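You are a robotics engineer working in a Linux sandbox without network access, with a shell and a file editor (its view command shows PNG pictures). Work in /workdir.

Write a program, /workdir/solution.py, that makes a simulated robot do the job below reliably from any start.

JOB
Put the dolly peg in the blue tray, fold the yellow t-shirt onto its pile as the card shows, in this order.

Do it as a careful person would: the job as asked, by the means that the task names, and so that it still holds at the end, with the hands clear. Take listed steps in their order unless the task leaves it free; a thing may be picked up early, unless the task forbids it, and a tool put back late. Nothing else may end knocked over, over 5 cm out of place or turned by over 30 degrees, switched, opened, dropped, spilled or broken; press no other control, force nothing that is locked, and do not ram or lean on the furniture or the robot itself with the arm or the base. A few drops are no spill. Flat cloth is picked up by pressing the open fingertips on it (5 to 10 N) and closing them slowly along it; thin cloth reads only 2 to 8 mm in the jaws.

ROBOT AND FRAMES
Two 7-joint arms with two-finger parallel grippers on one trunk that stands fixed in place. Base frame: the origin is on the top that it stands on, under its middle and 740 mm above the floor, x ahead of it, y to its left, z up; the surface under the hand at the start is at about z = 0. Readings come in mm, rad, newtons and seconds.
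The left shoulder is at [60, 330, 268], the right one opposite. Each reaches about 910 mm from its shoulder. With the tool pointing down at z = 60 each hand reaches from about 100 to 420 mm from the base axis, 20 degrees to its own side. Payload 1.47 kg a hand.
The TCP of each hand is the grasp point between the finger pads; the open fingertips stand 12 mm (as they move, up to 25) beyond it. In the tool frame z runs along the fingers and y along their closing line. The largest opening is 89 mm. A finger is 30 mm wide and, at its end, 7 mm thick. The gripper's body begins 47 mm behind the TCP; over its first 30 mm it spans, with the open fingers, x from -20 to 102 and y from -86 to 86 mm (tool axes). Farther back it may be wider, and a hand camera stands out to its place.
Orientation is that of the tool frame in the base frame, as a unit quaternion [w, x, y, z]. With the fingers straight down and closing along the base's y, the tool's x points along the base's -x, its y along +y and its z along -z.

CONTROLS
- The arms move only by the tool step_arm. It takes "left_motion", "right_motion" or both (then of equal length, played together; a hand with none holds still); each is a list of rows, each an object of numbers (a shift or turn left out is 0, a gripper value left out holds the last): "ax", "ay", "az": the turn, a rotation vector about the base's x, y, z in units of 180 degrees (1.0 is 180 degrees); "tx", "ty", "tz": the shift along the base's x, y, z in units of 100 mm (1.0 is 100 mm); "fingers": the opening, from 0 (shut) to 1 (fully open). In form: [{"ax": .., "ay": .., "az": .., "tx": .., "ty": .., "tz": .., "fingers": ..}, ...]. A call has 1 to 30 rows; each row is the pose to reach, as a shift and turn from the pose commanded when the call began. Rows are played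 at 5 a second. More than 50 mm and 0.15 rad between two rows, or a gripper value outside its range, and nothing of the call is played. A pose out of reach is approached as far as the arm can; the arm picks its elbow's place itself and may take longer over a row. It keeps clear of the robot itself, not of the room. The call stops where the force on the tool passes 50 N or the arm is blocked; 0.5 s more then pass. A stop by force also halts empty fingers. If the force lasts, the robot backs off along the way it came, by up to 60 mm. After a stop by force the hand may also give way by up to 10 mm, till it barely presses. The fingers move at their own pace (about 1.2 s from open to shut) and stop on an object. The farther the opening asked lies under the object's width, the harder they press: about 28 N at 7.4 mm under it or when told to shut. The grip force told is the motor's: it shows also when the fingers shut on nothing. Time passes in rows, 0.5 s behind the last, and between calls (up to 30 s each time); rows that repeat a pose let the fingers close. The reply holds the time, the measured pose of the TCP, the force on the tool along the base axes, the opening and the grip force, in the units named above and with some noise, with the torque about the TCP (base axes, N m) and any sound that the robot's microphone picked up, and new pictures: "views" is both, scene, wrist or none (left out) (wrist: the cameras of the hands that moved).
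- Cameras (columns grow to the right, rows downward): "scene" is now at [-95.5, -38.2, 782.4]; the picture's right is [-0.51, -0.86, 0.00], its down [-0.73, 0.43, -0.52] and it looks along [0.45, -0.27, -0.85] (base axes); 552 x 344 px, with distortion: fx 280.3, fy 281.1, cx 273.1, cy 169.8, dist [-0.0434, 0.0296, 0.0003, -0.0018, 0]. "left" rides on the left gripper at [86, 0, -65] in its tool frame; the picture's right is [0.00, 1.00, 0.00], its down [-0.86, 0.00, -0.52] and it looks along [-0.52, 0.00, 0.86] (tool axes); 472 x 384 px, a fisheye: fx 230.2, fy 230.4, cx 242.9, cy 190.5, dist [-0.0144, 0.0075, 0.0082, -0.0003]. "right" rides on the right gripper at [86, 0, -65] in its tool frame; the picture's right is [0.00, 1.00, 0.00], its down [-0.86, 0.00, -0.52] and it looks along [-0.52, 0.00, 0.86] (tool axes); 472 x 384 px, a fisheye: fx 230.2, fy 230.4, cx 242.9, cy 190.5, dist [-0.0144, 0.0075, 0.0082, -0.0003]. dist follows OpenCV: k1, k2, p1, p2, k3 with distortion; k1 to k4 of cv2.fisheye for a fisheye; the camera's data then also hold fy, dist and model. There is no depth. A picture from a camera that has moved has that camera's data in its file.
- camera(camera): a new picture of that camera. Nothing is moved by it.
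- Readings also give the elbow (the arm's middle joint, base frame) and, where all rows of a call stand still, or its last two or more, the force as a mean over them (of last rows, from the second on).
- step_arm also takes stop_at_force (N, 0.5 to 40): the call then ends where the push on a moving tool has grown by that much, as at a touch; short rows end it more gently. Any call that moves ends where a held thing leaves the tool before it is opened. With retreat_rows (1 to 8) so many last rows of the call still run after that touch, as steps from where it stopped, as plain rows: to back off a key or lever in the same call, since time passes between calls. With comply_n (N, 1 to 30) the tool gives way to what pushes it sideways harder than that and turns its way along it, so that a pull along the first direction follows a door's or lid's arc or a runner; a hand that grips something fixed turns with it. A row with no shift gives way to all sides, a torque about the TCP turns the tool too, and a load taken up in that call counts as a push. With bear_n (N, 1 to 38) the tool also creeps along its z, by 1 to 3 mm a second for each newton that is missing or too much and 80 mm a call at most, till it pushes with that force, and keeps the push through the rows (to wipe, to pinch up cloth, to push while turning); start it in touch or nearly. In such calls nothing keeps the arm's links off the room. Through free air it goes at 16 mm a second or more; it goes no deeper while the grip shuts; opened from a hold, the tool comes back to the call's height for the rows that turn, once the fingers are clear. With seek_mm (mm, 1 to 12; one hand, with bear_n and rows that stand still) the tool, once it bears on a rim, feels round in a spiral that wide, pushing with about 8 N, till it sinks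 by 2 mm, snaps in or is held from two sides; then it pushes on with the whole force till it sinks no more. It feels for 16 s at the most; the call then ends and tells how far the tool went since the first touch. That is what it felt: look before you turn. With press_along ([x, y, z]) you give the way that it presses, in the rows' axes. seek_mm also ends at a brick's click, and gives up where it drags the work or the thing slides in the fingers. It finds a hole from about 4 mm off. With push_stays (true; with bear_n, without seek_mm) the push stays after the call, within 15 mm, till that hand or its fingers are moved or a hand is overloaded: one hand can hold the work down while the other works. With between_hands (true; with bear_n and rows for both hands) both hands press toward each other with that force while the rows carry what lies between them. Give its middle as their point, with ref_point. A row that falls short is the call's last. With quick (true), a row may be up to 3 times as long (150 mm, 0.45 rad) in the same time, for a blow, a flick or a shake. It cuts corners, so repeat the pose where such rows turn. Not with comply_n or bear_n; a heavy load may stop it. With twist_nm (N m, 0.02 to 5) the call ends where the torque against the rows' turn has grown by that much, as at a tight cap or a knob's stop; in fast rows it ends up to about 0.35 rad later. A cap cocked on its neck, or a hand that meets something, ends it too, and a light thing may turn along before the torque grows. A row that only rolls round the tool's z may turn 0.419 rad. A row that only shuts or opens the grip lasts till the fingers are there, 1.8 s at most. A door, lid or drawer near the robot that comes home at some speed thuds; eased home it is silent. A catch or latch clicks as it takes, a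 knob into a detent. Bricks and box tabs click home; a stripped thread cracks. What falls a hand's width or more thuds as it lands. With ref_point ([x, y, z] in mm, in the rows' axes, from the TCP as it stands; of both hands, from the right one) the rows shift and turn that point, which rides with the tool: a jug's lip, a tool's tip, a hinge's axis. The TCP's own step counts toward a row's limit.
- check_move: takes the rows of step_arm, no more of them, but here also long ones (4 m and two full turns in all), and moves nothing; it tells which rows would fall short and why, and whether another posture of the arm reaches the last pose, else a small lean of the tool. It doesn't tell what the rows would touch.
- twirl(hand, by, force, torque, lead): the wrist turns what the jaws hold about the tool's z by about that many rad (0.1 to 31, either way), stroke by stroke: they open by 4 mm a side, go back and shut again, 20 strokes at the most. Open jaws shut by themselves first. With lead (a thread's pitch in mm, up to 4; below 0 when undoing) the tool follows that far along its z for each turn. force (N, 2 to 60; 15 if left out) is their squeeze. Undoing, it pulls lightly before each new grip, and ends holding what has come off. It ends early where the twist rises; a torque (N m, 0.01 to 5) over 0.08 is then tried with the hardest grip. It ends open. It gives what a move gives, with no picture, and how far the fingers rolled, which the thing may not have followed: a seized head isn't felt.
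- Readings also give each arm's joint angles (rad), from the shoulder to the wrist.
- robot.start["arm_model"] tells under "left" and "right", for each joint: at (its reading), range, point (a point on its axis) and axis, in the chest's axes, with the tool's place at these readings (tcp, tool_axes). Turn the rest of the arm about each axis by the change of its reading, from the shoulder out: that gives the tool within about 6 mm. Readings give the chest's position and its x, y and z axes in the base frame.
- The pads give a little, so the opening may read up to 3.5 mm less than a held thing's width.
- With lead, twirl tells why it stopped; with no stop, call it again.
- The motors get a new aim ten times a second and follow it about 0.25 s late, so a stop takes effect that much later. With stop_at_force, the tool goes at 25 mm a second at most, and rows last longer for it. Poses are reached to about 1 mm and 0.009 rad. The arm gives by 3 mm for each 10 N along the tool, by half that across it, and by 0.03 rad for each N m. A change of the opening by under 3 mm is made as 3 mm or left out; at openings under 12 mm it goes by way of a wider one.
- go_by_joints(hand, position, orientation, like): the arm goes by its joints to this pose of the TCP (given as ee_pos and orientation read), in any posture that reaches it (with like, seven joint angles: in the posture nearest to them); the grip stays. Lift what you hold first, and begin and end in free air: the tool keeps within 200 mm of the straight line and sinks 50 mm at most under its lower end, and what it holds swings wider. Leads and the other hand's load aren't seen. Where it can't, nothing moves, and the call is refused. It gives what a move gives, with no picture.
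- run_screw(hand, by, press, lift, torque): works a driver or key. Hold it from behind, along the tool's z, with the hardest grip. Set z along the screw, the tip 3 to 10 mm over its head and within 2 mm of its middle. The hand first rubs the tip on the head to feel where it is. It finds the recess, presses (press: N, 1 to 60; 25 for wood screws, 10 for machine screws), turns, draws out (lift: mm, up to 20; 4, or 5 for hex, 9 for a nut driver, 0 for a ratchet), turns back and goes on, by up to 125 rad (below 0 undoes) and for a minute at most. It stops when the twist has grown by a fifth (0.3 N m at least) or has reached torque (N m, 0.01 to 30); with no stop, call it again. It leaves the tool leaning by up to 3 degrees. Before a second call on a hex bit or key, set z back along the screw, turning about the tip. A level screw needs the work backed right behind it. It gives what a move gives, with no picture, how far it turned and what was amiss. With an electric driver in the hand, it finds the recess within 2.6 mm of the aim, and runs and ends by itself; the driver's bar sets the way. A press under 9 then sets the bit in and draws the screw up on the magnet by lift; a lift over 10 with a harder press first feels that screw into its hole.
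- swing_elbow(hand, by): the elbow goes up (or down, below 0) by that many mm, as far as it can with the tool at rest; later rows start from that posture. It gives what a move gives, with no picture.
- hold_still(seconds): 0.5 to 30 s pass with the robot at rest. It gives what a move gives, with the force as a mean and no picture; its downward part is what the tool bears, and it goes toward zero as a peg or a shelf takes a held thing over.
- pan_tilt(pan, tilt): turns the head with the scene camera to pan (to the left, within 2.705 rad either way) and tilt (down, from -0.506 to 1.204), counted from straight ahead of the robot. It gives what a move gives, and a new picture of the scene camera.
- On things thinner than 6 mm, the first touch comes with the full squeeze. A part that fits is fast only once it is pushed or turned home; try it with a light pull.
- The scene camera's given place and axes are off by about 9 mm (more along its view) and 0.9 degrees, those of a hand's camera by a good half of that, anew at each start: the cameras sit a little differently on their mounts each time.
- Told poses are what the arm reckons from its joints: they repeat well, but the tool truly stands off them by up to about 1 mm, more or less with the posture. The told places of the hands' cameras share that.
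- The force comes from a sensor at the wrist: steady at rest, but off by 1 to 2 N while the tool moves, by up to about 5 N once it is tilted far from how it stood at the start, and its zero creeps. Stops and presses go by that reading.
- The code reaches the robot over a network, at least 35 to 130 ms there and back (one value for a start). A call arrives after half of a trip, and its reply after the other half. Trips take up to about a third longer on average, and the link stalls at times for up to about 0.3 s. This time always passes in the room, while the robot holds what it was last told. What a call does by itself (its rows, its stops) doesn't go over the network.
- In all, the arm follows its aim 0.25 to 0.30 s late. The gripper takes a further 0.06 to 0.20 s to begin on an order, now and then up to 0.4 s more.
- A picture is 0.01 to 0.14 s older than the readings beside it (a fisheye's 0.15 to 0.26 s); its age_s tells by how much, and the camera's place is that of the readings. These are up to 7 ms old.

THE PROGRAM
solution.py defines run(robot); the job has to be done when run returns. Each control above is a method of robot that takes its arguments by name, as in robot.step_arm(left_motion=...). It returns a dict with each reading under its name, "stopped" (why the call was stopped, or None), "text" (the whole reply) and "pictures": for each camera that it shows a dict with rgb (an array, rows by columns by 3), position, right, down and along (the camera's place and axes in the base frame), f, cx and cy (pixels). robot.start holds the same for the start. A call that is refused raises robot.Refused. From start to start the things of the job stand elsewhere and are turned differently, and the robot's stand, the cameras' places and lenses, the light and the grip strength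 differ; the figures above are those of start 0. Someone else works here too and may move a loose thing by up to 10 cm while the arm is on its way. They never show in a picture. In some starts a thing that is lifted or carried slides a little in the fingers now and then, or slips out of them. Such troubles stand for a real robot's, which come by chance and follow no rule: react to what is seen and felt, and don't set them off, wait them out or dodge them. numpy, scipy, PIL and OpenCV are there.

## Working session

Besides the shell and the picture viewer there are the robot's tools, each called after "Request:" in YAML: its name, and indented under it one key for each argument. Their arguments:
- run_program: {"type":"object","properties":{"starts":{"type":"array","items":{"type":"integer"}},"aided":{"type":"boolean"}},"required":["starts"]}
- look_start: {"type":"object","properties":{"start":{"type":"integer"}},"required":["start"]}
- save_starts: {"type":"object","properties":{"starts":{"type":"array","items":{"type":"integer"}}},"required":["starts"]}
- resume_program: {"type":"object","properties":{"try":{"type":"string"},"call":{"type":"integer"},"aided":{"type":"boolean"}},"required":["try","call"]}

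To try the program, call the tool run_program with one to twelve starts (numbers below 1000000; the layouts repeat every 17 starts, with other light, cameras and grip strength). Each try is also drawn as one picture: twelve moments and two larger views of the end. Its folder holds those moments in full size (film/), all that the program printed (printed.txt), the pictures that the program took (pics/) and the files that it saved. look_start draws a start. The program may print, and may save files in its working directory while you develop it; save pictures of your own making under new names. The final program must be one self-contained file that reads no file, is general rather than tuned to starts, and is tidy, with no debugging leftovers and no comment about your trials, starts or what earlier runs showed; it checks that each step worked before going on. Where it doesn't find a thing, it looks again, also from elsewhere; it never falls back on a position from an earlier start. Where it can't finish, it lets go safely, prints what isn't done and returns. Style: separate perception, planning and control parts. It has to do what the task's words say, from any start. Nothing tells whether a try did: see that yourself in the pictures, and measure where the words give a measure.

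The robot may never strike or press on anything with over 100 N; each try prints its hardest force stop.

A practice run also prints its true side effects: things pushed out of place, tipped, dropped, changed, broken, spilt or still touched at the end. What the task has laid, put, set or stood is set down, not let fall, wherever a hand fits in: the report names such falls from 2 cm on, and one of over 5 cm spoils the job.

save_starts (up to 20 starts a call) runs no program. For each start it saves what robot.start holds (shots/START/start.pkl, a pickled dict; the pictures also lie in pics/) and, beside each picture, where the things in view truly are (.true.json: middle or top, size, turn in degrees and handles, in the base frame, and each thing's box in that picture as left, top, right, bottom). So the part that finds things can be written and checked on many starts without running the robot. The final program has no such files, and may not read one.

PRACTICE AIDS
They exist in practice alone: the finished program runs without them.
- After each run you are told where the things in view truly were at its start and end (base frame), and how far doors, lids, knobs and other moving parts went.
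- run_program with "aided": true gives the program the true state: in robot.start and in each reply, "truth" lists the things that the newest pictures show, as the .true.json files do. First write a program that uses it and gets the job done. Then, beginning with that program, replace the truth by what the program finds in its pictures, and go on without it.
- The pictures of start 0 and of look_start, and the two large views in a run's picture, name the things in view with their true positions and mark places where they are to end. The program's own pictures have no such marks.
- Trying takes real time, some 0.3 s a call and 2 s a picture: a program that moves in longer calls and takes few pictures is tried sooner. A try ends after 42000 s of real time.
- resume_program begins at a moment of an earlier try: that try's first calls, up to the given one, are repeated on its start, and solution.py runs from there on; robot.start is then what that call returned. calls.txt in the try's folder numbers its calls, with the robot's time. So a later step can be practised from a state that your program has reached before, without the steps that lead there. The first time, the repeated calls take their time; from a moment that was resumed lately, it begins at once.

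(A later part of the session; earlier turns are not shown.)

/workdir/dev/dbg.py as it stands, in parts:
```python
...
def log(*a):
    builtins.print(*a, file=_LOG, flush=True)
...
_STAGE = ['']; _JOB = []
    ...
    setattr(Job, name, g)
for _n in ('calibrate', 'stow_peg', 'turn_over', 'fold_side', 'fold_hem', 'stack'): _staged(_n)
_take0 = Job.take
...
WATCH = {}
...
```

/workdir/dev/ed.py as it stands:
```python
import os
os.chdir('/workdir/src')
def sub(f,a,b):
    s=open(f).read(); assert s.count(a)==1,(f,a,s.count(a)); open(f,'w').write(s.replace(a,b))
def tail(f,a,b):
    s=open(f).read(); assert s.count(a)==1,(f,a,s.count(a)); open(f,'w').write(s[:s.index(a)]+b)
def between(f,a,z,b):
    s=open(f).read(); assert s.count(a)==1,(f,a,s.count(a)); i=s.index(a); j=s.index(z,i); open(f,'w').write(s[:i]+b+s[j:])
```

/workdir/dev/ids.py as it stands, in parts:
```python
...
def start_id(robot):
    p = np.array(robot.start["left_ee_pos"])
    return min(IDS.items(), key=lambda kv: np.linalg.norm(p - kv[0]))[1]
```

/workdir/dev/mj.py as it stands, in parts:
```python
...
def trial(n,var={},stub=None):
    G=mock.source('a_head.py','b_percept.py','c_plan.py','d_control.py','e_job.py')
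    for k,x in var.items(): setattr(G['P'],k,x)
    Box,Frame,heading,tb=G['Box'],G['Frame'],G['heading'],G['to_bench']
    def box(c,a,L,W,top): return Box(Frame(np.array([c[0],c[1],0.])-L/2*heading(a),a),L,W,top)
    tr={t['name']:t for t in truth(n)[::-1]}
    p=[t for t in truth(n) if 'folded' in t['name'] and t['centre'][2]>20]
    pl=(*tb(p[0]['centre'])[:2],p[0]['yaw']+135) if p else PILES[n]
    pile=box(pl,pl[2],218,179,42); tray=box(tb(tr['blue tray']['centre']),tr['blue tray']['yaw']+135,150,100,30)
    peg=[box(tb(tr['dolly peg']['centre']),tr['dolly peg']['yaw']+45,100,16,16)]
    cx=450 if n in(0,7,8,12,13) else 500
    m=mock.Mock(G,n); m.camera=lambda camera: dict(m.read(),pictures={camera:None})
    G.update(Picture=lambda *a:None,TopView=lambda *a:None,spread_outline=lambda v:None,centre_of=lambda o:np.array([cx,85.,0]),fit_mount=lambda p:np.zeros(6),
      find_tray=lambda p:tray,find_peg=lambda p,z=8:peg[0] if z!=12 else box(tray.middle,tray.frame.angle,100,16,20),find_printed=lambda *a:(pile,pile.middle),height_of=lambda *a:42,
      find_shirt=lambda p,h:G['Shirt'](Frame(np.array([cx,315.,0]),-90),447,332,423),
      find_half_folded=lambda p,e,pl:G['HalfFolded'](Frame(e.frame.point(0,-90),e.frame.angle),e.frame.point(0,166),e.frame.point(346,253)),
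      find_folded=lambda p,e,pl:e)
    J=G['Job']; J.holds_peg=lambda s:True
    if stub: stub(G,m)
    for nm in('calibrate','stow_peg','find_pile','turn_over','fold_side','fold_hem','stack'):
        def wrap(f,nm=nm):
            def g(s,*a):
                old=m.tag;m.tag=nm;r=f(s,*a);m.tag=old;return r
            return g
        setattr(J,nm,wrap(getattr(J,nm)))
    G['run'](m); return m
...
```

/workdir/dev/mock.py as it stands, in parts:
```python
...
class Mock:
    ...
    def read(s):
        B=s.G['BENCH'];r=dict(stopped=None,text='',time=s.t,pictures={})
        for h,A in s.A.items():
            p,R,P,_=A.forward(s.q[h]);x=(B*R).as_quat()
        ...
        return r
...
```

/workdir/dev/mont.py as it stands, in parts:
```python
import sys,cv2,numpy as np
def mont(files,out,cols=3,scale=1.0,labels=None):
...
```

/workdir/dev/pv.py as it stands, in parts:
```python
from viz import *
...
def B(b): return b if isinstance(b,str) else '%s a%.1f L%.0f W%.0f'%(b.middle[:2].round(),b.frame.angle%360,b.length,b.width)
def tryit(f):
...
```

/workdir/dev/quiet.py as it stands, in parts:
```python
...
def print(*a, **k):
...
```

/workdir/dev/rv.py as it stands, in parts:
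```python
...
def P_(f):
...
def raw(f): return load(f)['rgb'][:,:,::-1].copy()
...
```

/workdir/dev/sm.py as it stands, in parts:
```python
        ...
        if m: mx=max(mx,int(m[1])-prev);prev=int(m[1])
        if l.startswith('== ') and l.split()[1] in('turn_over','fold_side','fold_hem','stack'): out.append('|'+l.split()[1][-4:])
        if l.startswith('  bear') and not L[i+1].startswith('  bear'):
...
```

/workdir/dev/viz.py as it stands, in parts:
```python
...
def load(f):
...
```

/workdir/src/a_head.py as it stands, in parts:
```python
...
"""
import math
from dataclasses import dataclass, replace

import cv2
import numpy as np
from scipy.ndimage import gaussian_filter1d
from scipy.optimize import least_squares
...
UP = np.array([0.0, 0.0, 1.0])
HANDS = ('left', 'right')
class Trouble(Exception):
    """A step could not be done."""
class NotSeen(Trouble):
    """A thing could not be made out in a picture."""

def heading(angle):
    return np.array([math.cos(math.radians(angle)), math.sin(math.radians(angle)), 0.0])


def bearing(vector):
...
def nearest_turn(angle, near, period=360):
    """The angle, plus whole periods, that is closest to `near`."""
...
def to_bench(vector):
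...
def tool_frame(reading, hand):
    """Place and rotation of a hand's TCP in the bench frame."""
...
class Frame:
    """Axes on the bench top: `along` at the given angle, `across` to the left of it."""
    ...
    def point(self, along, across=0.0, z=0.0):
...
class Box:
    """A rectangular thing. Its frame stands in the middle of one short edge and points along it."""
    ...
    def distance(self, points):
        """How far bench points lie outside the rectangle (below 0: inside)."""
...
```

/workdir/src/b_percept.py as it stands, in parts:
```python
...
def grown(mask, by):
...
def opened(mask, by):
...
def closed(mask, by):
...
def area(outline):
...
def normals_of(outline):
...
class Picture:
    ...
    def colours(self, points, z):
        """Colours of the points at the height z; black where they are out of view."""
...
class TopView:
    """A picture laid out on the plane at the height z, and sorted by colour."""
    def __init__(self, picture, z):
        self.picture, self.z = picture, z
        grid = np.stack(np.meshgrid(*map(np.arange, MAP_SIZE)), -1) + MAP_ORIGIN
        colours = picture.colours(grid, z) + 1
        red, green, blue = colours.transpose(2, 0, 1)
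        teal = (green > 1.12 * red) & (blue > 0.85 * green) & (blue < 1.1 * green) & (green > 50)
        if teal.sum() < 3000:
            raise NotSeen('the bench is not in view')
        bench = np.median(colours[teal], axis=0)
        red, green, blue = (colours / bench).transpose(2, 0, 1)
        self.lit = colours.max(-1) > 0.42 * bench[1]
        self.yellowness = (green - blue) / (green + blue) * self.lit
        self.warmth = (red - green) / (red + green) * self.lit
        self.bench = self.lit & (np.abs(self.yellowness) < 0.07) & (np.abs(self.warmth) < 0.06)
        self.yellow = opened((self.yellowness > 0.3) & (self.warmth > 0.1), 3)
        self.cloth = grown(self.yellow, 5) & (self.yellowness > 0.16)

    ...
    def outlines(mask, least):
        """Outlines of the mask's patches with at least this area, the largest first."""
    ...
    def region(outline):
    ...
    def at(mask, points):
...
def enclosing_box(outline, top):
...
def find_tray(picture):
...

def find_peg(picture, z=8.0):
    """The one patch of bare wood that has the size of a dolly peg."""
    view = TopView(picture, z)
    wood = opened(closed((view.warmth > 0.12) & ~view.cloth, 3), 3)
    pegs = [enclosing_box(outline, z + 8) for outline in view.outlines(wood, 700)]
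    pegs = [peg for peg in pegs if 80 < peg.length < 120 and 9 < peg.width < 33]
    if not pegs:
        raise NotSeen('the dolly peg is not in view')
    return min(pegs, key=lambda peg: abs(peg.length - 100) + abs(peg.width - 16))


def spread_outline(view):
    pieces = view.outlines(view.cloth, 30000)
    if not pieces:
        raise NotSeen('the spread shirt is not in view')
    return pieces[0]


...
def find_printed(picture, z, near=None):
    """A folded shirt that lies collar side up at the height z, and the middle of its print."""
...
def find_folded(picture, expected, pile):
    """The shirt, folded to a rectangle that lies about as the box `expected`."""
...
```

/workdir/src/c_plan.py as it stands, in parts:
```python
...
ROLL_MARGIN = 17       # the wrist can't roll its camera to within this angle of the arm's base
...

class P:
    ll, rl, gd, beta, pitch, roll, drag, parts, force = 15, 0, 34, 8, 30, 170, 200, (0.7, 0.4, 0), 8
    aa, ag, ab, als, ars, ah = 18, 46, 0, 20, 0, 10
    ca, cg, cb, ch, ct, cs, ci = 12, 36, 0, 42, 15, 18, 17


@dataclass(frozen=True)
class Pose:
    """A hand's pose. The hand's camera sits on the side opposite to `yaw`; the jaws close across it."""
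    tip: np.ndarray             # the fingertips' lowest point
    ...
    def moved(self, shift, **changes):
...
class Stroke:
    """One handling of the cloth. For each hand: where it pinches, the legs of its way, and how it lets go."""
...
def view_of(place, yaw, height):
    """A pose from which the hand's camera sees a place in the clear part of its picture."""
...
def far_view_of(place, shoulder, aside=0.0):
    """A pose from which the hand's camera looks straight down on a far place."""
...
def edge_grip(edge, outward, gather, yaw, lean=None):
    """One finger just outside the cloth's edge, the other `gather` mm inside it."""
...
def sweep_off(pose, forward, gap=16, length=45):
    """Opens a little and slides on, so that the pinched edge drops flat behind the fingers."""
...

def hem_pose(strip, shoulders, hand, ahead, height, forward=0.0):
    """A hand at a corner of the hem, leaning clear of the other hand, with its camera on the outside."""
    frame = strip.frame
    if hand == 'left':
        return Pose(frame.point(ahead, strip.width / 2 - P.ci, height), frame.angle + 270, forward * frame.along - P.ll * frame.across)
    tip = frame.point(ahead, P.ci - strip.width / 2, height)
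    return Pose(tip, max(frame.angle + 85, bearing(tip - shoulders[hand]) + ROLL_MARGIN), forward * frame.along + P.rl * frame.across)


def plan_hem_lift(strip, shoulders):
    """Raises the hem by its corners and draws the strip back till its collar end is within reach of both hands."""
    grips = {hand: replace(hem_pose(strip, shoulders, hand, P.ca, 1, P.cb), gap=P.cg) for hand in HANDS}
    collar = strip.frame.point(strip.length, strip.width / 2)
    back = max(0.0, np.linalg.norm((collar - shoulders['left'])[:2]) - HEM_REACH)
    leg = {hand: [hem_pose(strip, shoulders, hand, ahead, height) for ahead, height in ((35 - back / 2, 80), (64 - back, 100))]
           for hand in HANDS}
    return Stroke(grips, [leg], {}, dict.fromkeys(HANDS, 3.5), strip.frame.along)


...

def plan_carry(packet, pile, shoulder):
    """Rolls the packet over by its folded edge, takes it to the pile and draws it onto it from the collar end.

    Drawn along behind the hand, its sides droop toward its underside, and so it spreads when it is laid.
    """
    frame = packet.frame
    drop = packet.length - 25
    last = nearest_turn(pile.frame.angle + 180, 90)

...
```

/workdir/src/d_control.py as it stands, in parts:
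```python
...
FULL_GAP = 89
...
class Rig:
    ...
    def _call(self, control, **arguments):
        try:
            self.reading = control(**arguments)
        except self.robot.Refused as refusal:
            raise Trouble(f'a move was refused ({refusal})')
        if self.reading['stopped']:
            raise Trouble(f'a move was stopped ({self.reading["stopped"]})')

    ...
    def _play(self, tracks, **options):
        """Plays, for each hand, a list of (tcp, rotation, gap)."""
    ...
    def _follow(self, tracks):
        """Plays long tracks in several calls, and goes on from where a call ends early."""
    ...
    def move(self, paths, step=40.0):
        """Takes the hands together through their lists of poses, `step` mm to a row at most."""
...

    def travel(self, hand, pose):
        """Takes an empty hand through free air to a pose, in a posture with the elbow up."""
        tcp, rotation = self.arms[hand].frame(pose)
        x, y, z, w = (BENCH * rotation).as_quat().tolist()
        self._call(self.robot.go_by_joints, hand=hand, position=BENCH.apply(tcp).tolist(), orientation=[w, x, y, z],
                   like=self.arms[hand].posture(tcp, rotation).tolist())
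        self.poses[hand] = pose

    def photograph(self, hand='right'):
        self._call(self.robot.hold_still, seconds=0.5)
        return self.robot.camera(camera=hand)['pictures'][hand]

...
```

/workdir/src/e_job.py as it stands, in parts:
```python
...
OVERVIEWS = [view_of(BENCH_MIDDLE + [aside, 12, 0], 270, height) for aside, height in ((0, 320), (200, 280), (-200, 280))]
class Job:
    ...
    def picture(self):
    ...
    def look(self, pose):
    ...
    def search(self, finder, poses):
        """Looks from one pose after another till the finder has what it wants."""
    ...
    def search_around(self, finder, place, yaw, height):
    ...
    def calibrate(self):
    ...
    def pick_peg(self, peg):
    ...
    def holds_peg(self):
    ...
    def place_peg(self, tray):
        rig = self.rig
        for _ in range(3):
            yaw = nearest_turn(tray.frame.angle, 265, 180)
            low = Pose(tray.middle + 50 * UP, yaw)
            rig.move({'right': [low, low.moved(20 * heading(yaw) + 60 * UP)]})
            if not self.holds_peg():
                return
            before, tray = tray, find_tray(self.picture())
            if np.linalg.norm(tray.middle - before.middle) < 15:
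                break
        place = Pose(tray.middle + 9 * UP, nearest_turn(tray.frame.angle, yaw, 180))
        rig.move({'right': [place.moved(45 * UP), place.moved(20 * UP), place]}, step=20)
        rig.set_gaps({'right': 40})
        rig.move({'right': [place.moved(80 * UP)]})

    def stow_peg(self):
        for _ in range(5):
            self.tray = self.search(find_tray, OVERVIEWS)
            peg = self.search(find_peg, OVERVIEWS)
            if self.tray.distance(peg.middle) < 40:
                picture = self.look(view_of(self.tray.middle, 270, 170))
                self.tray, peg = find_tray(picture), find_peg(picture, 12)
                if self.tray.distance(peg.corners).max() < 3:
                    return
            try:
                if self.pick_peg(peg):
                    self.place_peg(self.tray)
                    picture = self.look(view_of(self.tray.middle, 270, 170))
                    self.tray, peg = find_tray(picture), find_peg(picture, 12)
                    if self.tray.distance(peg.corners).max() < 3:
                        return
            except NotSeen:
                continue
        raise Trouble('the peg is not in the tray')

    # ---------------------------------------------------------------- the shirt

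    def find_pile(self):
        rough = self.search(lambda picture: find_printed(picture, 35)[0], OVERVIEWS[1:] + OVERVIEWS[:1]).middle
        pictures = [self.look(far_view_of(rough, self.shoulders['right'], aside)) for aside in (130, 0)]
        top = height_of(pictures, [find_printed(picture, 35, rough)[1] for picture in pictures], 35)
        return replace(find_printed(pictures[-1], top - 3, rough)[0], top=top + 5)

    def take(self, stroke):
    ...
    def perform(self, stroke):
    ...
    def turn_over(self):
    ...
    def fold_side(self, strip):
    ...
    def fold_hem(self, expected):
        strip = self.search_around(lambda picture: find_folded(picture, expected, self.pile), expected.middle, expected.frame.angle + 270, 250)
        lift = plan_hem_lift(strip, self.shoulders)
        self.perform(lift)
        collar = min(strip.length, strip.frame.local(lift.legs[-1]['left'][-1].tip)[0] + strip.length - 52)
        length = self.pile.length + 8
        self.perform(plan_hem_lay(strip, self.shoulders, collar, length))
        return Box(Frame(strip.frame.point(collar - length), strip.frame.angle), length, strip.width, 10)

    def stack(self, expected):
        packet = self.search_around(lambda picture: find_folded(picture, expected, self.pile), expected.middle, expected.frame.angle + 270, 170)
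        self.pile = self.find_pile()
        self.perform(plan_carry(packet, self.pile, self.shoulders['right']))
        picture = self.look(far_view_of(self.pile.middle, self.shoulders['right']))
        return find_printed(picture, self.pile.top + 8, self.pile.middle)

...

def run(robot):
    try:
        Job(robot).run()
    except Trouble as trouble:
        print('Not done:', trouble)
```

```bash
cd /workdir/dev; ls ../runs/009_start0 | head -30; cat > t.py <<'E'
from rv import *
import itertools
rows=[]
for f in sorted(glob.glob('/workdir/runs/01[012]_start*/*stow_peg.pkl')):
    c=load(f); tr=[t for t in (c.get('truth') or []) if t['name']=='dolly peg']
    try: v=TopView(P_(f),8.)
    except Trouble: continue
    wood=opened(closed((v.warmth>0.12)&~v.cloth,3),3)
    for o in v.outlines(wood,700):
        b=enclosing_box(o,16)
        if not(80<b.length<120 and 9<b.width<33): continue
        reg=v.region(o); ring=grown(reg,14)&~grown(reg,7); blue=(v.yellowness<-0.11)
        ok=bool(tr) and np.linalg.norm((to_bench(tr[0]['centre'])-b.middle)[:2])<25
        rows.append((ok,f[14:],b.length,b.width,np.median(v.warmth[reg]),np.median(v.yellowness[reg]),(v.bench|blue)[ring].mean(),v.cloth[ring].mean(),(~v.lit)[ring].mean(),area(o)/b.length/b.width))
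G_=np.array([r[2:] for r in rows if r[0]]);print(len(G_));print(G_.min(0));print(np.median(G_,0));print(G_.max(0))
for r in rows:
    if not r[0]: print(r[1],np.array(r[2:]))
E
python3 t.py
```

```text
calls.txt
film
film.png
log.txt
park.pkl
peg.pkl
pics
pile.pkl
printed.txt
shirt.pkl
solution.py
tray.pkl
126
[92.8  16.47  0.22  0.12  0.44  0.    0.    0.71]
[100.97  22.61   0.24   0.17   1.     0.     0.     0.86]
[107.14  31.51   0.26   0.19   1.     0.12   0.54   0.91]
010_start0/08_stow_peg.pkl [86.8  28.72  0.14  0.01  0.44  0.    0.56  0.69]
010_start1/07_stow_peg.pkl [99.44 29.71  0.16  0.05  0.    0.56  0.44  0.73]
010_start1/08_stow_peg.pkl [105.34  24.69   0.15   0.03   0.37   0.     0.55   0.74]
010_start1/08_stow_peg.pkl [99.17 21.52  0.23  0.11  0.46  0.    0.52  0.6 ]
010_start1/09_stow_peg.pkl [100.42  16.68   0.18   0.08   0.48   0.     0.5    0.66]
010_start1/12_stow_peg.pkl [86.37 30.    0.19  0.12  0.37  0.4   0.    0.52]
010_start12/07_stow_peg.pkl [108.6   25.49   0.13   0.     0.42   0.     0.48   0.72]
010_start12/08_stow_peg.pkl [80.85 28.29  0.15  0.02  0.    0.55  0.45  0.65]
010_start12/08_stow_peg.pkl [88.7  18.38  0.15  0.02  0.47  0.    0.53  0.71]
010_start12/08_stow_peg.pkl [91.63 16.72  0.2   0.19  0.45  0.35  0.17  0.52]
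010_start12/12_stow_peg.pkl [86.57 25.71  0.19  0.13  0.35  0.34  0.    0.51]
010_start13/07_stow_peg.pkl [104.56  31.74   0.13   0.02   0.33   0.     0.45   0.69]
010_start13/07_stow_peg.pkl [112.81  25.7    0.15   0.03   0.49   0.     0.48   0.69]
010_start13/07_stow_peg.pkl [118.89  22.47   0.18   0.18   0.48   0.36   0.13   0.46]
010_start13/10_stow_peg.pkl [108.58  23.91   0.23   0.11   0.48   0.     0.5    0.63]
010_start13/10_stow_peg.pkl [86.49 23.56  0.14  0.01  0.43  0.    0.55  0.7 ]
010_start13/10_stow_peg.pkl [105.18  21.19   0.23   0.11   0.46   0.     0.52   0.61]
010_start13/13_stow_peg.pkl [91.9  32.99  0.15  0.01  0.    0.02  0.94  0.5 ]
010_start2/12_stow_peg.pkl [86.6  27.74  0.19  0.14  0.36  0.36  0.    0.49]
010_start4/08_stow_peg.pkl [90.49 28.59  0.14  0.01  0.5   0.    0.48  0.66]
010_start4/11_stow_peg.pkl [104.64  18.22   0.17   0.02   0.4    0.     0.44   0.75]
010_start4/11_stow_peg.pkl [83.59 18.69  0.17  0.02  0.    0.    0.96  0.59]
010_start5/07_stow_peg.pkl [98.66 28.47  0.17  0.02  0.    0.78  0.    0.36]
010_start5/07_stow_peg.pkl [87.77 18.84  0.19  0.16  0.43  0.37  0.16  0.59]
010_start5/07_stow_peg.pkl [102.15  19.29   0.19   0.16   0.36   0.47   0.     0.42]
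010_start5/12_stow_peg.pkl [84.76 30.    0.19  0.11  0.37  0.41  0.    0.53]
010_start6/11_stow_peg.pkl [102.43  31.79   0.15   0.02   0.     0.     0.98   0.58]
010_start7/12_stow_peg.pkl [85.67 27.52  0.19  0.13  0.35  0.37  0.    0.51]
010_start8/08_stow_peg.pkl [104.46  21.21   0.17   0.15   0.32   0.33   0.12   0.66]
010_start8/09_stow_peg.pkl [81.17 17.95  0.23  0.1   0.45  0.    0.52  0.63]
010_start8/09_stow_peg.pkl [80.17 16.98  0.23  0.11  0.45  0.    0.52  0.65]
010_start8/10_stow_peg.pkl [92.05 24.01  0.16  0.03  0.56  0.    0.43  0.6 ]
010_start8/12_stow_peg.pkl [84.28 26.45  0.19  0.14  0.37  0.33  0.    0.5 ]
010_start9/10_stow_peg.pkl [117.2   24.21   0.23   0.1    0.45   0.     0.52   0.6 ]
010_start9/10_stow_peg.pkl [105.17  21.92   0.23   0.1    0.45   0.     0.52   0.6 ]
011_start1/08_stow_peg.pkl [101.52  31.09   0.15   0.04   0.     0.56   0.44   0.73]
011_start1/10_stow_peg.pkl [116.5   19.68   0.18   0.15   0.46   0.37   0.14   0.34]
011_start1/12_stow_peg.pkl [89.67 21.96  0.17  0.02  0.    0.76  0.    0.4 ]
011_start2/13_stow_peg.pkl [84.45 26.88  0.19  0.14  0.37  0.33  0.    0.5 ]
011_start3/13_stow_peg.pkl [89.58 26.87  0.19  0.13  0.36  0.34  0.    0.5 ]
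011_start4/12_stow_peg.pkl [109.39  17.47   0.17   0.02   0.38   0.     0.44   0.75]
011_start4/13_stow_peg.pkl [87.26 16.62  0.17  0.02  0.34  0.    0.56  0.74]
011_start5/08_stow_peg.pkl [100.49  21.95   0.19   0.17   0.43   0.39   0.15   0.53]
011_start5/08_stow_peg.pkl [89.81 16.84  0.19  0.16  0.36  0.46  0.    0.47]
011_start6/13_stow_peg.pkl [85.43 24.28  0.18  0.16  0.37  0.31  0.    0.48]
011_start8/09_stow_peg.pkl [114.04  25.91   0.15   0.01   0.52   0.     0.46   0.71]
011_start8/09_stow_peg.pkl [93.03 16.77  0.22  0.19  0.21  0.45  0.29  0.67]
011_start8/10_stow_peg.pkl [109.17  21.9    0.23   0.11   0.46   0.     0.52   0.6 ]
011_start8/10_stow_peg.pkl [109.17  21.8    0.23   0.11   0.45   0.     0.52   0.6 ]
011_start8/11_stow_peg.pkl [88.32 24.13  0.15  0.03  0.56  0.    0.42  0.62]
011_start8/13_stow_peg.pkl [86.63 25.71  0.19  0.14  0.36  0.33  0.    0.51]
012_start0/12_stow_peg.pkl [87.91 31.98  0.18  0.03  0.14  0.6   0.    0.31]
012_start1/08_stow_peg.pkl [101.39  31.09   0.16   0.04   0.     0.56   0.44   0.74]
012_start1/09_stow_peg.pkl [113.5   24.55   0.15   0.02   0.37   0.     0.57   0.75]
012_start1/10_stow_peg.pkl [80.34 19.59  0.14  0.02  0.38  0.    0.59  0.76]
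012_start13/08_stow_peg.pkl [113.38  28.39   0.13   0.02   0.22   0.     0.45   0.69]
012_start13/08_stow_peg.pkl [118.13  22.59   0.18   0.17   0.45   0.35   0.17   0.49]
012_start13/09_stow_peg.pkl [114.17  17.68   0.22   0.1    0.46   0.     0.52   0.71]
012_start2/13_stow_peg.pkl [86.99 29.81  0.19  0.13  0.36  0.4   0.    0.48]
012_start3/10_stow_peg.pkl [85.37 21.9   0.14  0.01  0.51  0.    0.44  0.66]
012_start3/13_stow_peg.pkl [87.88 29.42  0.19  0.12  0.36  0.38  0.    0.49]
012_start4/09_stow_peg.pkl [119.05  25.86   0.21   0.13   0.17   0.     0.31   0.61]
012_start4/12_stow_peg.pkl [104.07  17.51   0.17   0.03   0.37   0.     0.46   0.73]
012_start5/08_stow_peg.pkl [90.44 19.65  0.19  0.17  0.44  0.37  0.15  0.61]
012_start5/08_stow_peg.pkl [100.1   25.07   0.18   0.01   0.     0.79   0.     0.39]
012_start5/08_stow_peg.pkl [100.36  17.11   0.19   0.16   0.37   0.45   0.     0.47]
012_start5/09_stow_peg.pkl [108.46  17.75   0.17   0.17   0.46   0.37   0.14   0.43]
012_start5/10_stow_peg.pkl [103.78  28.22   0.18   0.07   0.57   0.     0.41   0.57]
012_start7/08_stow_peg.pkl [90.8  25.81  0.17  0.    0.    0.62  0.18  0.4 ]
012_start7/13_stow_peg.pkl [86.24 26.03  0.19  0.13  0.36  0.34  0.    0.53]
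012_start8/09_stow_peg.pkl [110.79  27.38   0.17   0.17   0.34   0.36   0.1    0.6 ]
012_start8/09_stow_peg.pkl [94.48 22.54  0.15  0.01  0.5   0.    0.47  0.77]
012_start8/10_stow_peg.pkl [108.17  21.68   0.23   0.11   0.46   0.     0.52   0.6 ]
012_start8/10_stow_peg.pkl [104.17  20.84   0.23   0.1    0.46   0.     0.52   0.59]
012_start8/13_stow_peg.pkl [99.17 20.21  0.23  0.11  0.46  0.    0.52  0.62]
012_start8/13_stow_peg.pkl [94.17 19.48  0.23  0.1   0.45  0.    0.52  0.62]
012_start8/14_stow_peg.pkl [86.92 25.52  0.16  0.03  0.57  0.    0.42  0.62]
012_start8/16_stow_peg.pkl [85.36 25.91  0.19  0.14  0.36  0.33  0.    0.5 ]
```

```bash
cd /workdir/dev; cat > t2.py <<'E'
from ed import *
sub('b_percept.py',"""        self.yellow = opened(""","""        self.cool = blue > 0.85 * red
        self.yellow = opened(""")
between('b_percept.py','def find_peg(','def spread_outline','''def find_peg(picture, z=8.0):
    """The patch of bare wood that has the shape of a dolly peg and lies on the bench, in the tray or on cloth."""
    view = TopView(picture, z)
    pegs = []
    for outline in view.outlines(opened(closed((view.warmth > 0.12) & ~view.cloth, 3), 3), 700):
        peg = enclosing_box(outline, z + 8)
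        if (85 < peg.length < 115 and 9 < peg.width < 34 and area(outline) > 0.6 * peg.length * peg.width
                and np.median(view.warmth[view.region(outline)]) > 0.19
                and view.at(view.cool | view.cloth, outline + 10 * normals_of(outline)).mean() > 0.8):
            pegs.append(peg)
    if not pegs:
        raise NotSeen('the dolly peg is not in view')
    return min(pegs, key=lambda peg: abs(peg.length - 100) + abs(peg.width - 16))


''')
E
python3 t2.py; cat > t.py <<'E'
from rv import *
from multiprocessing import Pool
def one(f):
    c=load(f); tr=[t for t in (c.get('truth') or []) if t['name']=='dolly peg']
    held=c['reading']['right_width']<30
    b=tryit(lambda:find_peg(P_(f)))
    if isinstance(b,str): return (f,'held' if held else 'none' if not tr else 'MISS',0)
    e=np.linalg.norm((to_bench(tr[0]['centre'])-b.middle)[:2]) if tr else 999
    return (f,'ok' if e<25 else 'WRONG',e)
R=Pool(8).map(one,sorted(glob.glob('/workdir/runs/01[012]_start*/*stow_peg.pkl')))
import collections;print(collections.Counter(r[1] for r in R))
for r in R:
    if r[1] in('MISS','WRONG'):print(r)
E
nproc; python3 t.py
```

```text
2multiprocessing.pool.RemoteTraceback: 
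"""
Traceback (most recent call last):
  File "/workdir/dev/t.py", line 5, in one
    held=c['reading']['right_width']<30
         ~~~~~~~~~~~~^^^^^^^^^^^^^^^
KeyError: 'right_width'
"""

The above exception was the direct cause of the following exception:

Traceback (most recent call last):
  File "/workdir/dev/t.py", line 10, in <module>
    R=Pool(8).map(one,sorted(glob.glob('/workdir/runs/01[012]_start*/*stow_peg.pkl')))
KeyError: 'right_width'
```

```bash
cd /workdir/dev; sed -i "s/held=c\['reading'\]\['right_width'\]<30/held=bool(tr) and tr[0]['centre'][2]>40/; s/Pool(8)/Pool(2)/" t.py; python3 t.py
```

```text
Counter({'ok': 124, 'MISS': 84, 'held': 31})
('/workdir/runs/010_start0/11_stow_peg.pkl', 'MISS', 0)
('/workdir/runs/010_start0/12_stow_peg.pkl', 'MISS', 0)
('/workdir/runs/010_start1/10_stow_peg.pkl', 'MISS', 0)
('/workdir/runs/010_start1/11_stow_peg.pkl', 'MISS', 0)
('/workdir/runs/010_start1/12_stow_peg.pkl', 'MISS', 0)
('/workdir/runs/010_start12/10_stow_peg.pkl', 'MISS', 0)
('/workdir/runs/010_start12/11_stow_peg.pkl', 'MISS', 0)
('/workdir/runs/010_start12/12_stow_peg.pkl', 'MISS', 0)
('/workdir/runs/010_start13/11_stow_peg.pkl', 'MISS', 0)
('/workdir/runs/010_start13/12_stow_peg.pkl', 'MISS', 0)
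('/workdir/runs/010_start13/13_stow_peg.pkl', 'MISS', 0)
('/workdir/runs/010_start2/10_stow_peg.pkl', 'MISS', 0)
('/workdir/runs/010_start2/11_stow_peg.pkl', 'MISS', 0)
('/workdir/runs/010_start2/12_stow_peg.pkl', 'MISS', 0)
('/workdir/runs/010_start3/10_stow_peg.pkl', 'MISS', 0)
('/workdir/runs/010_start3/11_stow_peg.pkl', 'MISS', 0)
('/workdir/runs/010_start3/12_stow_peg.pkl', 'MISS', 0)
('/workdir/runs/010_start4/10_stow_peg.pkl', 'MISS', 0)
('/workdir/runs/010_start4/11_stow_peg.pkl', 'MISS', 0)
('/workdir/runs/010_start4/12_stow_peg.pkl', 'MISS', 0)
('/workdir/runs/010_start5/10_stow_peg.pkl', 'MISS', 0)
('/workdir/runs/010_start5/11_stow_peg.pkl', 'MISS', 0)
('/workdir/runs/010_start5/12_stow_peg.pkl', 'MISS', 0)
('/workdir/runs/010_start6/10_stow_peg.pkl', 'MISS', 0)
('/workdir/runs/010_start6/11_stow_peg.pkl', 'MISS', 0)
('/workdir/runs/010_start6/12_stow_peg.pkl', 'MISS', 0)
('/workdir/runs/010_start7/10_stow_peg.pkl', 'MISS', 0)
('/workdir/runs/010_start7/11_stow_peg.pkl', 'MISS', 0)
('/workdir/runs/010_start7/12_stow_peg.pkl', 'MISS', 0)
('/workdir/runs/010_start8/10_stow_peg.pkl', 'MISS', 0)
('/workdir/runs/010_start8/11_stow_peg.pkl', 'MISS', 0)
('/workdir/runs/010_start8/12_stow_peg.pkl', 'MISS', 0)
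('/workdir/runs/010_start9/10_stow_peg.pkl', 'MISS', 0)
('/workdir/runs/010_start9/11_stow_peg.pkl', 'MISS', 0)
('/workdir/runs/010_start9/12_stow_peg.pkl', 'MISS', 0)
('/workdir/runs/011_start0/12_stow_peg.pkl', 'MISS', 0)
('/workdir/runs/011_start0/13_stow_peg.pkl', 'MISS', 0)
('/workdir/runs/011_start1/11_stow_peg.pkl', 'MISS', 0)
('/workdir/runs/011_start1/12_stow_peg.pkl', 'MISS', 0)
('/workdir/runs/011_start1/13_stow_peg.pkl', 'MISS', 0)
('/workdir/runs/011_start2/11_stow_peg.pkl', 'MISS', 0)
('/workdir/runs/011_start2/12_stow_peg.pkl', 'MISS', 0)
('/workdir/runs/011_start2/13_stow_peg.pkl', 'MISS', 0)
('/workdir/runs/011_start3/11_stow_peg.pkl', 'MISS', 0)
('/workdir/runs/011_start3/12_stow_peg.pkl', 'MISS', 0)
('/workdir/runs/011_start3/13_stow_peg.pkl', 'MISS', 0)
('/workdir/runs/011_start4/11_stow_peg.pkl', 'MISS', 0)
('/workdir/runs/011_start4/12_stow_peg.pkl', 'MISS', 0)
('/workdir/runs/011_start4/13_stow_peg.pkl', 'MISS', 0)
('/workdir/runs/011_start5/11_stow_peg.pkl', 'MISS', 0)
('/workdir/runs/011_start5/12_stow_peg.pkl', 'MISS', 0)
('/workdir/runs/011_start5/13_stow_peg.pkl', 'MISS', 0)
('/workdir/runs/011_start6/11_stow_peg.pkl', 'MISS', 0)
('/workdir/runs/011_start6/12_stow_peg.pkl', 'MISS', 0)
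('/workdir/runs/011_start6/13_stow_peg.pkl', 'MISS', 0)
('/workdir/runs/011_start8/11_stow_peg.pkl', 'MISS', 0)
('/workdir/runs/011_start8/12_stow_peg.pkl', 'MISS', 0)
('/workdir/runs/011_start8/13_stow_peg.pkl', 'MISS', 0)
('/workdir/runs/012_start0/12_stow_peg.pkl', 'MISS', 0)
('/workdir/runs/012_start0/13_stow_peg.pkl', 'MISS', 0)
('/workdir/runs/012_start13/11_stow_peg.pkl', 'MISS', 0)
('/workdir/runs/012_start13/12_stow_peg.pkl', 'MISS', 0)
('/workdir/runs/012_start13/13_stow_peg.pkl', 'MISS', 0)
('/workdir/runs/012_start2/11_stow_peg.pkl', 'MISS', 0)
('/workdir/runs/012_start2/12_stow_peg.pkl', 'MISS', 0)
('/workdir/runs/012_start2/13_stow_peg.pkl', 'MISS', 0)
('/workdir/runs/012_start3/11_stow_peg.pkl', 'MISS', 0)
('/workdir/runs/012_start3/12_stow_peg.pkl', 'MISS', 0)
('/workdir/runs/012_start3/13_stow_peg.pkl', 'MISS', 0)
('/workdir/runs/012_start4/11_stow_peg.pkl', 'MISS', 0)
('/workdir/runs/012_start4/12_stow_peg.pkl', 'MISS', 0)
('/workdir/runs/012_start4/13_stow_peg.pkl', 'MISS', 0)
('/workdir/runs/012_start5/09_stow_peg.pkl', 'MISS', 0)
('/workdir/runs/012_start5/10_stow_peg.pkl', 'MISS', 0)
('/workdir/runs/012_start5/11_stow_peg.pkl', 'MISS', 0)
('/workdir/runs/012_start6/11_stow_peg.pkl', 'MISS', 0)
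('/workdir/runs/012_start6/12_stow_peg.pkl', 'MISS', 0)
('/workdir/runs/012_start6/13_stow_peg.pkl', 'MISS', 0)
('/workdir/runs/012_start7/11_stow_peg.pkl', 'MISS', 0)
('/workdir/runs/012_start7/12_stow_peg.pkl', 'MISS', 0)
('/workdir/runs/012_start7/13_stow_peg.pkl', 'MISS', 0)
('/workdir/runs/012_start8/14_stow_peg.pkl', 'MISS', 0)
('/workdir/runs/012_start8/15_stow_peg.pkl', 'MISS', 0)
('/workdir/runs/012_start8/16_stow_peg.pkl', 'MISS', 0)
```

```bash
cd /workdir/dev; cat > t2.py <<'E'
from rv import *
for f in ['012_start4/13','012_start0/13','011_start1/13','010_start13/13','012_start7/13','012_start7/11']:
    f='/workdir/runs/'+f+'_stow_peg.pkl'
    c=load(f); tr=[t for t in (c.get('truth') or []) if t['name']=='dolly peg'][0]
    v=TopView(P_(f),12.)
    for o in v.outlines(opened(closed((v.warmth>0.12)&~v.cloth,3),3),500):
        b=enclosing_box(o,16)
        if np.linalg.norm((to_bench(tr['centre'])-b.middle)[:2])<40:
            p=o+10*normals_of(o); col=v.picture.colours(p[None],12)[0]
            print(f[14:],B(b),area(o)/b.length/b.width,np.median(v.warmth[v.region(o)]),v.at(v.cool,p).mean(),v.at(v.lit,p).mean(),np.percentile(col,[10,50,90],axis=0).round().tolist(),np.percentile(v.at(v.warmth,p),[10,50,90]))
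E
python3 t2.py
```

```text
(no output)
```

```bash
cd /workdir/dev; grep -n "find_peg\|pic" ../runs/012_start4/log.txt | sed -n 6,22p; cat > t2.py <<'E'
from rv import *
ims=[]
for f in ['012_start4/10','012_start0/11','011_start1/10','010_start13/10']:
    f='/workdir/runs/'+f+'_stow_peg.pkl'
    print(B(tryit(lambda:find_peg(P_(f),12))))
for f in ['012_start4/10','012_start4/11','012_start4/12','012_start4/13']:
    ims.append(raw('/workdir/runs/'+f+'_stow_peg.pkl'))
mont(ims,'m1.png',4,.8,['']*4)
E
python3 t2.py
```

```text
17:    pic 06_stow_peg #19
20:    pic 07_stow_peg #22
21:    find_peg -> Box(F(757,145 a100.3) mid [748. 194.] L100 W26 top16)
23:    pic 08_stow_peg #25
24:    find_peg -> Box(F(755,143 a97.6) mid [748. 194.] L102 W18 top16)
30:    pic 09_stow_peg #32
37:    pic 10_stow_peg #39
39:    find_peg -> Box(F(175,77 a95.7) mid [170. 129.] L103 W19 top20)
41:    pic 11_stow_peg #42
44:    pic 12_stow_peg #45
46:    pic 13_stow_peg #48
53:    pic 14_turn_over #51
75:    pic 15_fold_side #69
93:    pic 16_fold_hem #84
99:    pic 17_fold_hem_left #88
101:    pic 18_fold_hem_right #89
108:    pic 19_fold_hem_left #95
[170. 129.] a95.7 L103 W19
[129. 149.] a53.1 L92 W28
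[267. 226.] a86.3 L103 W18
[113. 190.] a62.7 L100 W17
```

```bash
cd /workdir/dev; cat > t2.py <<'E'
from ed import *
sub('a_head.py','''def heading(angle):''','''class Stopped(Trouble):
    """The robot ended a move early."""


def heading(angle):''')
sub('a_head.py','from scipy.ndimage','from scipy.interpolate import CubicHermiteSpline\nfrom scipy.ndimage')
sub('d_control.py',"raise Trouble(f'a move was stopped","raise Stopped(f'a move was stopped")
sub('d_control.py','''    def travel(self''','''    def lower(self, hand, by):
        """Lets a hand down slowly, till it touches."""
        tcp, rotation = tool_frame(self.reading, hand)
        with suppress(Stopped):
            self._play({hand: [(tcp - depth * UP, rotation, None) for depth in np.linspace(0, by, 7)[1:]]}, stop_at_force=3)

    def travel(self''')
sub('a_head.py','import math\n','import math\nfrom contextlib import suppress\n')
sub('e_job.py','''        rig.move({'right': [place.moved(45 * UP), place.moved(20 * UP), place]}, step=20)
''','''        rig.move({'right': [place.moved(45 * UP), place.moved(26 * UP)]}, step=20)
        if not self.holds_peg():
            return
        rig.lower('right', 26)
''')
between('e_job.py','    def stow_peg(self','    # ---------------------------------------------------------------- the shirt','''    def peg_is_stowed(self):
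        picture = self.look(view_of(self.tray.middle, 270, 170))
        self.tray = find_tray(picture)
        return self.tray.distance(find_peg(picture, 12).corners).max() < 3

    def stow_peg(self):
        for _ in range(5):
            self.tray = self.search(find_tray, OVERVIEWS)
            with suppress(NotSeen, Stopped):
                peg = self.search(find_peg, OVERVIEWS)
                if self.tray.distance(peg.middle) < 40 and self.peg_is_stowed():
                    return
                if self.pick_peg(peg):
                    self.place_peg(self.tray)
                    if self.peg_is_stowed():
                        return
            self.rig.withdraw('right')
        raise Trouble('the peg is not in the tray')

''')
sub('d_control.py','''    def photograph(self''','''    def withdraw(self, hand):
        """Raises a hand straight up, clear of all things on the bench."""
        tcp, rotation = tool_frame(self.reading, hand)
        if tcp[2] < 130:
            self._follow({hand: [(tcp + rise * UP, rotation, None) for rise in (20, 50, 90)]})

    def photograph(self''')
between('c_plan.py','class P:','@dataclass(frozen=True)\nclass Pose','''class P:
    ll, rl, parts, force = 15, 0, (0.7, 0.4, 0), 8
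    aa, ag, ab, als, ars, ah = 20, 50, 1, 20, 0, 10
    ca, cg, cb, ch, ct, cs, ci = 13, 38, 0, 50, 22, 18, 17
    fg, fi, fh, fs, fz, fd = 26, 22, 65, 24, 28, 280
    lead, gg, gb, gt, gc, ge, gs, gp = 90, 34, 6, 30, 55, 22, 24, 0


''')
between('c_plan.py','def hem_pose(','def plan_hem_lift','''def corner_pose(frame, half, shoulders, hand, ahead, height, forward=0.0):
    """A hand that holds an edge `half` off its middle, leaning clear of the other hand, with its camera on the outside."""
    if hand == 'left':
        return Pose(frame.point(ahead, half, height), frame.angle + 270, forward * frame.along - P.ll * frame.across)
    tip = frame.point(ahead, -half, height)
    return Pose(tip, max(frame.angle + 85, bearing(tip - shoulders[hand]) + ROLL_MARGIN), forward * frame.along)


def hem_pose(strip, *place):
    return corner_pose(strip.frame, strip.width / 2 - P.ci, *place)


''')
tail('c_plan.py','def plan_carry(','''def plan_landing():
    """Where the packet is laid collar side up: the middle of its folded edge, pointing away from the collar."""
    return Frame(np.array([550.0, 165.0 if P.lead == 90 else 70.0, 0.0]) + 115 * heading(P.fh), P.fh)


def plan_flip(packet, goal, shoulders):
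    """Lifts the packet by the corners of its folded edge, turns it as it hangs and lays it down on its other face."""
    frame, half = packet.frame, packet.width / 2 - P.fi
    hanging = packet.length + 12

    def both(way):
        return {hand: [corner_pose(axes, half, shoulders, hand, ahead, height) for axes, ahead, height in way] for hand in HANDS}

    grips = {hand: replace(path[0], gap=P.fg + 6) for hand, path in both([(frame, P.fg / 2 - 3, 3)]).items()}
    midway = Frame((frame.point(130) + goal.point(-P.fd)) / 2, (frame.angle + goal.angle) / 2)
    lift = both([(frame, 55, 110), (frame, 105, 200), (frame, 130, hanging), (midway, 0, hanging + 5), (goal, -P.fd - 10, hanging)])
    lay = both([(goal, ahead, height) for ahead, height in ((25 - P.fd, hanging - 45), (-170, 125), (-90, 62), (-45, P.fz + 8), (-20, P.fz))])
    release = {hand: sweep_off(path[-1], goal.along, P.fs, 36) for hand, path in lay.items()}
    return Stroke(grips, [lift, lay], release, dict.fromkeys(HANDS, 3.5), frame.along)


def plan_drag(packet, pile):
    """Takes the packet by the middle of one edge and draws it, nearly flat, along the bench and up onto the pile.

    It follows the hand like a trailer, about a point a little behind its middle, so the way is planned for that point.
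    """
    first = nearest_turn(packet.frame.angle + P.lead, 0)
    last = nearest_turn(pile.frame.angle + P.lead, 0)
    half = (packet.width if P.lead == 90 else packet.length) / 2
    behind = 85 if P.lead == 90 else 70
    roll = 270 if P.lead == 90 else 90
    grip = edge_grip(packet.middle + half * heading(first), heading(first), P.gg, first + roll, -P.gb * heading(first)).moved(3 * UP)
    ends = [packet.middle - behind * heading(first), pile.middle - behind * heading(last)]
    span = np.linalg.norm(ends[1] - ends[0])
    pulls = (1, 1.25) if P.lead == 90 else (1.2, 0.7)
    axle = CubicHermiteSpline([0, 1], ends, [span * pulls[0] * heading(first), span * pulls[1] * heading(last)])
    way = []
    for part in np.linspace(0, 1, 15 if P.lead == 90 else 21)[1:]:
        angle = bearing(axle(part, 1))
        way.append(Pose(axle(part) + (behind + half - 26) * heading(angle), angle + roll, P.gp * heading(angle)))
    covered = np.cumsum([0] + [np.linalg.norm(after.tip - before.tip) for before, after in zip(way, way[1:])])
    meets = covered[np.argmax([pile.distance(pose.tip) < 25 for pose in way])]
    heights = np.interp(covered, [meets - 80, meets, meets + 90, covered[-1]], [P.gt, pile.top + P.gc, pile.top + P.gc, pile.top + P.ge])
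    way = [pose.moved(height * UP) for pose, height in zip(way, heights)]
    cuts = np.searchsorted(covered, [meets - 80, meets + 10, meets + 100])
    legs = [{'right': list(leg)} for leg in np.split(np.array(way), cuts) if len(leg)]
    return Stroke({'right': grip}, legs, {'right': sweep_off(way[-1], heading(last), P.gs, 32)}, {'right': 3.5}, -heading(first))
''')
between('e_job.py','    def stack(self','def run(robot)','''    def flip(self, expected):
        packet = self.search_around(lambda picture: find_folded(picture, expected, self.pile), expected.middle, expected.frame.angle + 270, 170)
        goal = plan_landing()
        self.perform(plan_flip(packet, goal, self.shoulders))
        return Box(Frame(goal.origin, goal.angle + 180), packet.length, packet.width, packet.top)

    def stack(self, expected):
        self.pile = self.find_pile()
        packet = self.search_around(lambda picture: find_folded(picture, expected, self.pile), expected.middle, 250, 170)
        self.perform(plan_drag(packet, self.pile))
        picture = self.look(far_view_of(self.pile.middle, self.shoulders['right']))
        return find_printed(picture, self.pile.top + 15, self.pile.middle)

    def run(self):
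        self.calibrate()
        self.stow_peg()
        self.pile = self.find_pile()
        self.stack(self.flip(self.fold_hem(self.fold_side(self.turn_over()))))


''')
sub('e_job.py',"length, strip.width, 10)","length, strip.width + 12, 14)")
E
python3 t2.py; sed -i "s/'fold_hem','stack'/'fold_hem','flip','stack'/g" mj.py sm.py; sed -i "s/'fold_hem', 'stack'/'fold_hem', 'flip', 'stack'/" dbg.py; python3 mj.py 0 4 6 10 16 2
```

```text
calibrate  gap=253(0) elbY=-254(0) col=198(10) card=10(16) llim=98(0) llean=-1(2) rlim=46(6) rlean=-2(0) err=-0(0) t=14(0)
stow_peg   gap=160(0) elbY=-248(2) col=190(16) card=117(6) llim=112(0) llean=-0(4) rlim=35(2) rlean=-15(2) err=-0(16) t=44(0)
find_pile  gap=87(0) elbY=-227(2) col=242(2) card=128(16) llim=112(0) llean=-0(4) rlim=79(4) rlean=-28(16) err=-0(16) t=163(16)
turn_over  gap=182(10) elbY=-223(0) col=163(0) card=24(6) llim=78(10) llean=-21(4) rlim=31(0) rlean=-24(10) err=-0(0) t=79(16)
fold_side  gap=154(10) elbY=-191(0) col=169(16) card=66(10) llim=111(0) llean=-20(6) rlim=49(0) rlean=-12(0) err=-0(10) t=102(16)
fold_hem   gap=46(0) elbY=-247(16) col=131(16) card=73(0) llim=78(10) llean=-32(16) rlim=19(0) rlean=-22(4) err=-0(10) t=126(16)
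flip       gap=50(0) elbY=-298(2) col=126(6) card=115(0) llim=5(2) llean=-19(16) rlim=16(0) rlean=-20(0) err=-0(10) t=153(16)
stack      gap=328(0) elbY=-154(2) col=338(0) card=57(10) llim=112(0) llean=-0(4) rlim=78(16) rlean=-41(16) err=-0(4) t=188(16)
```

```bash
cd /workdir/dev; cat > t2.py <<'E'
from ed import *
sub('c_plan.py',"""        return Pose(frame.point(ahead, half, height), frame.angle + 270, forward * frame.along - P.ll * frame.across)
""","""        tip = frame.point(ahead, half, height)
        return Pose(tip, min(frame.angle + 270, bearing(tip - shoulders[hand]) + 330), forward * frame.along - P.ll * frame.across)
""")
E
python3 t2.py
cat > e8.py <<'E'
WATCH.update(flip=['right'], stack=['right', 'left'])
VAR = {0: dict(), 1: dict(gc=35, gt=18, fi=17), 3: dict(gc=80, gt=50, fd=310), 4: dict(gg=24, gb=8, fg=20), 5: dict(gg=44, gb=0, fg=34),
       6: dict(fz=20, fs=18, gs=18), 2: dict(gp=-15, fi=28, fd=260),
       13: dict(lead=180, fh=20, gc=40, gg=28), 14: dict(lead=180, fh=25, gc=55, gg=34, fg=20), 9: dict(lead=180, fh=20, gc=25, gt=15, gg=22, fg=34)}
_perform0 = Job.perform
def _perform1(self, stroke):
    if _STAGE[0] == 'stack':
        self.rig.travel('left', Pose((500, 400, 120), 325, 35 * heading(-35), FULL_GAP))
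    _perform0(self, stroke)
    if _STAGE[0] == 'stack':
        for yaw, h in ((250, 150), (130, 150)):
            self.look(view_of(self.pile.middle - 90 * heading(25), yaw, h))
        self.look(view_of(self.pile.middle - 230 * heading(10), 340, 60).moved(0 * UP, lean=35 * heading(-5)))
Job.perform = _perform1
_run0 = run
def run(robot):
    v = VAR.get(start_id(robot), {}); log('variant', start_id(robot), v)
    for k, x in v.items(): setattr(P, k, x)
    try: _run0(robot)
    except Exception: log(traceback.format_exc()); raise
E
cat > t.py <<'E'
import mj,numpy as np,cv2
from mont import mont
src=open('e8.py').read(); exec(src[src.index('VAR ='):src.index('_perform0')])
ims=[]
for n,v in VAR.items():
    rec={}
    def stub(G,m):
        f=G['plan_drag']
        def g(p,pl):
            s=f(p,pl);rec.update(s=s,p=p,pl=pl,G=G);return s
        G['plan_drag']=g
    m=mj.trial(n,v,stub)
    print(n,*['%s: '%t+' '.join('%s=%.0f'%x for x in m.stats[t].items() if x[0] in('gap','card','llim','rlim','rlean','err','t')) for t in('flip','stack')])
    im=np.full((550,800,3),255,'u1');T=lambda p:np.rint(np.c_[p[:,0]-350,350-p[:,1]]).astype('i4');G=rec['G']
    for b in(rec['p'],rec['pl']): cv2.polylines(im,[T(b.corners)],True,(0,0,255),2)
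    way=[p for l in rec['s'].legs for p in l['right']];lead=v.get('lead',90)
    for p in way[1::2]:
        a=p.yaw-(270 if lead==90 else 90);h=(rec['p'].width if lead==90 else rec['p'].length)/2
        c=p.tip-(h-26)*G['heading'](a);b=G['Box'](G['Frame'](c-118*G['heading'](a-lead),a-lead),236,192)
        cv2.polylines(im,[T(b.corners)],True,(180,180,180),1);cv2.putText(im,'%.0f'%p.tip[2],tuple(T(p.tip[None])[0]),0,.5,(0,0,0))
    cv2.polylines(im,[T(np.array([p.tip for p in way]))],False,(255,0,0),2);cv2.line(im,(0,460),(800,460),(0,150,0));ims.append(im)
mont(ims,'m1.png',4,.5,list(map(str,VAR)))
E
python3 t.py
```

```text
0 flip: gap=50 card=115 llim=49 rlim=16 rlean=-20 err=-0 t=153 stack: gap=328 card=70 llim=112 rlim=79 rlean=-28 err=-0 t=188
1 flip: gap=66 card=114 llim=49 rlim=16 rlean=-20 err=-0 t=153 stack: gap=328 card=63 llim=112 rlim=79 rlean=-28 err=-0 t=187
3 flip: gap=50 card=96 llim=48 rlim=16 rlean=-20 err=-0 t=153 stack: gap=328 card=70 llim=112 rlim=80 rlean=-28 err=-0 t=187
4 flip: gap=49 card=115 llim=49 rlim=16 rlean=-20 err=-0 t=153 stack: gap=328 card=78 llim=112 rlim=80 rlean=-33 err=-0 t=188
5 flip: gap=54 card=116 llim=49 rlim=17 rlean=-20 err=-0 t=154 stack: gap=328 card=74 llim=112 rlim=79 rlean=-32 err=-0 t=188
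6 flip: gap=54 card=115 llim=49 rlim=16 rlean=-20 err=-0 t=154 stack: gap=328 card=63 llim=112 rlim=80 rlean=-35 err=-0 t=189
2 flip: gap=47 card=117 llim=51 rlim=16 rlean=-20 err=-0 t=154 stack: gap=328 card=56 llim=112 rlim=79 rlean=-28 err=-0 t=188
13 flip: gap=50 card=55 llim=77 rlim=16 rlean=-37 err=-0 t=152 stack: gap=394 card=55 llim=112 rlim=76 rlean=-28 err=-0 t=189
14 flip: gap=49 card=61 llim=77 rlim=16 rlean=-37 err=-0 t=152 stack: gap=394 card=60 llim=112 rlim=76 rlean=-34 err=-0 t=191
9 flip: gap=54 card=55 llim=78 rlim=17 rlean=-37 err=-0 t=153 stack: gap=394 card=32 llim=112 rlim=76 rlean=-28 err=-0 t=190
```

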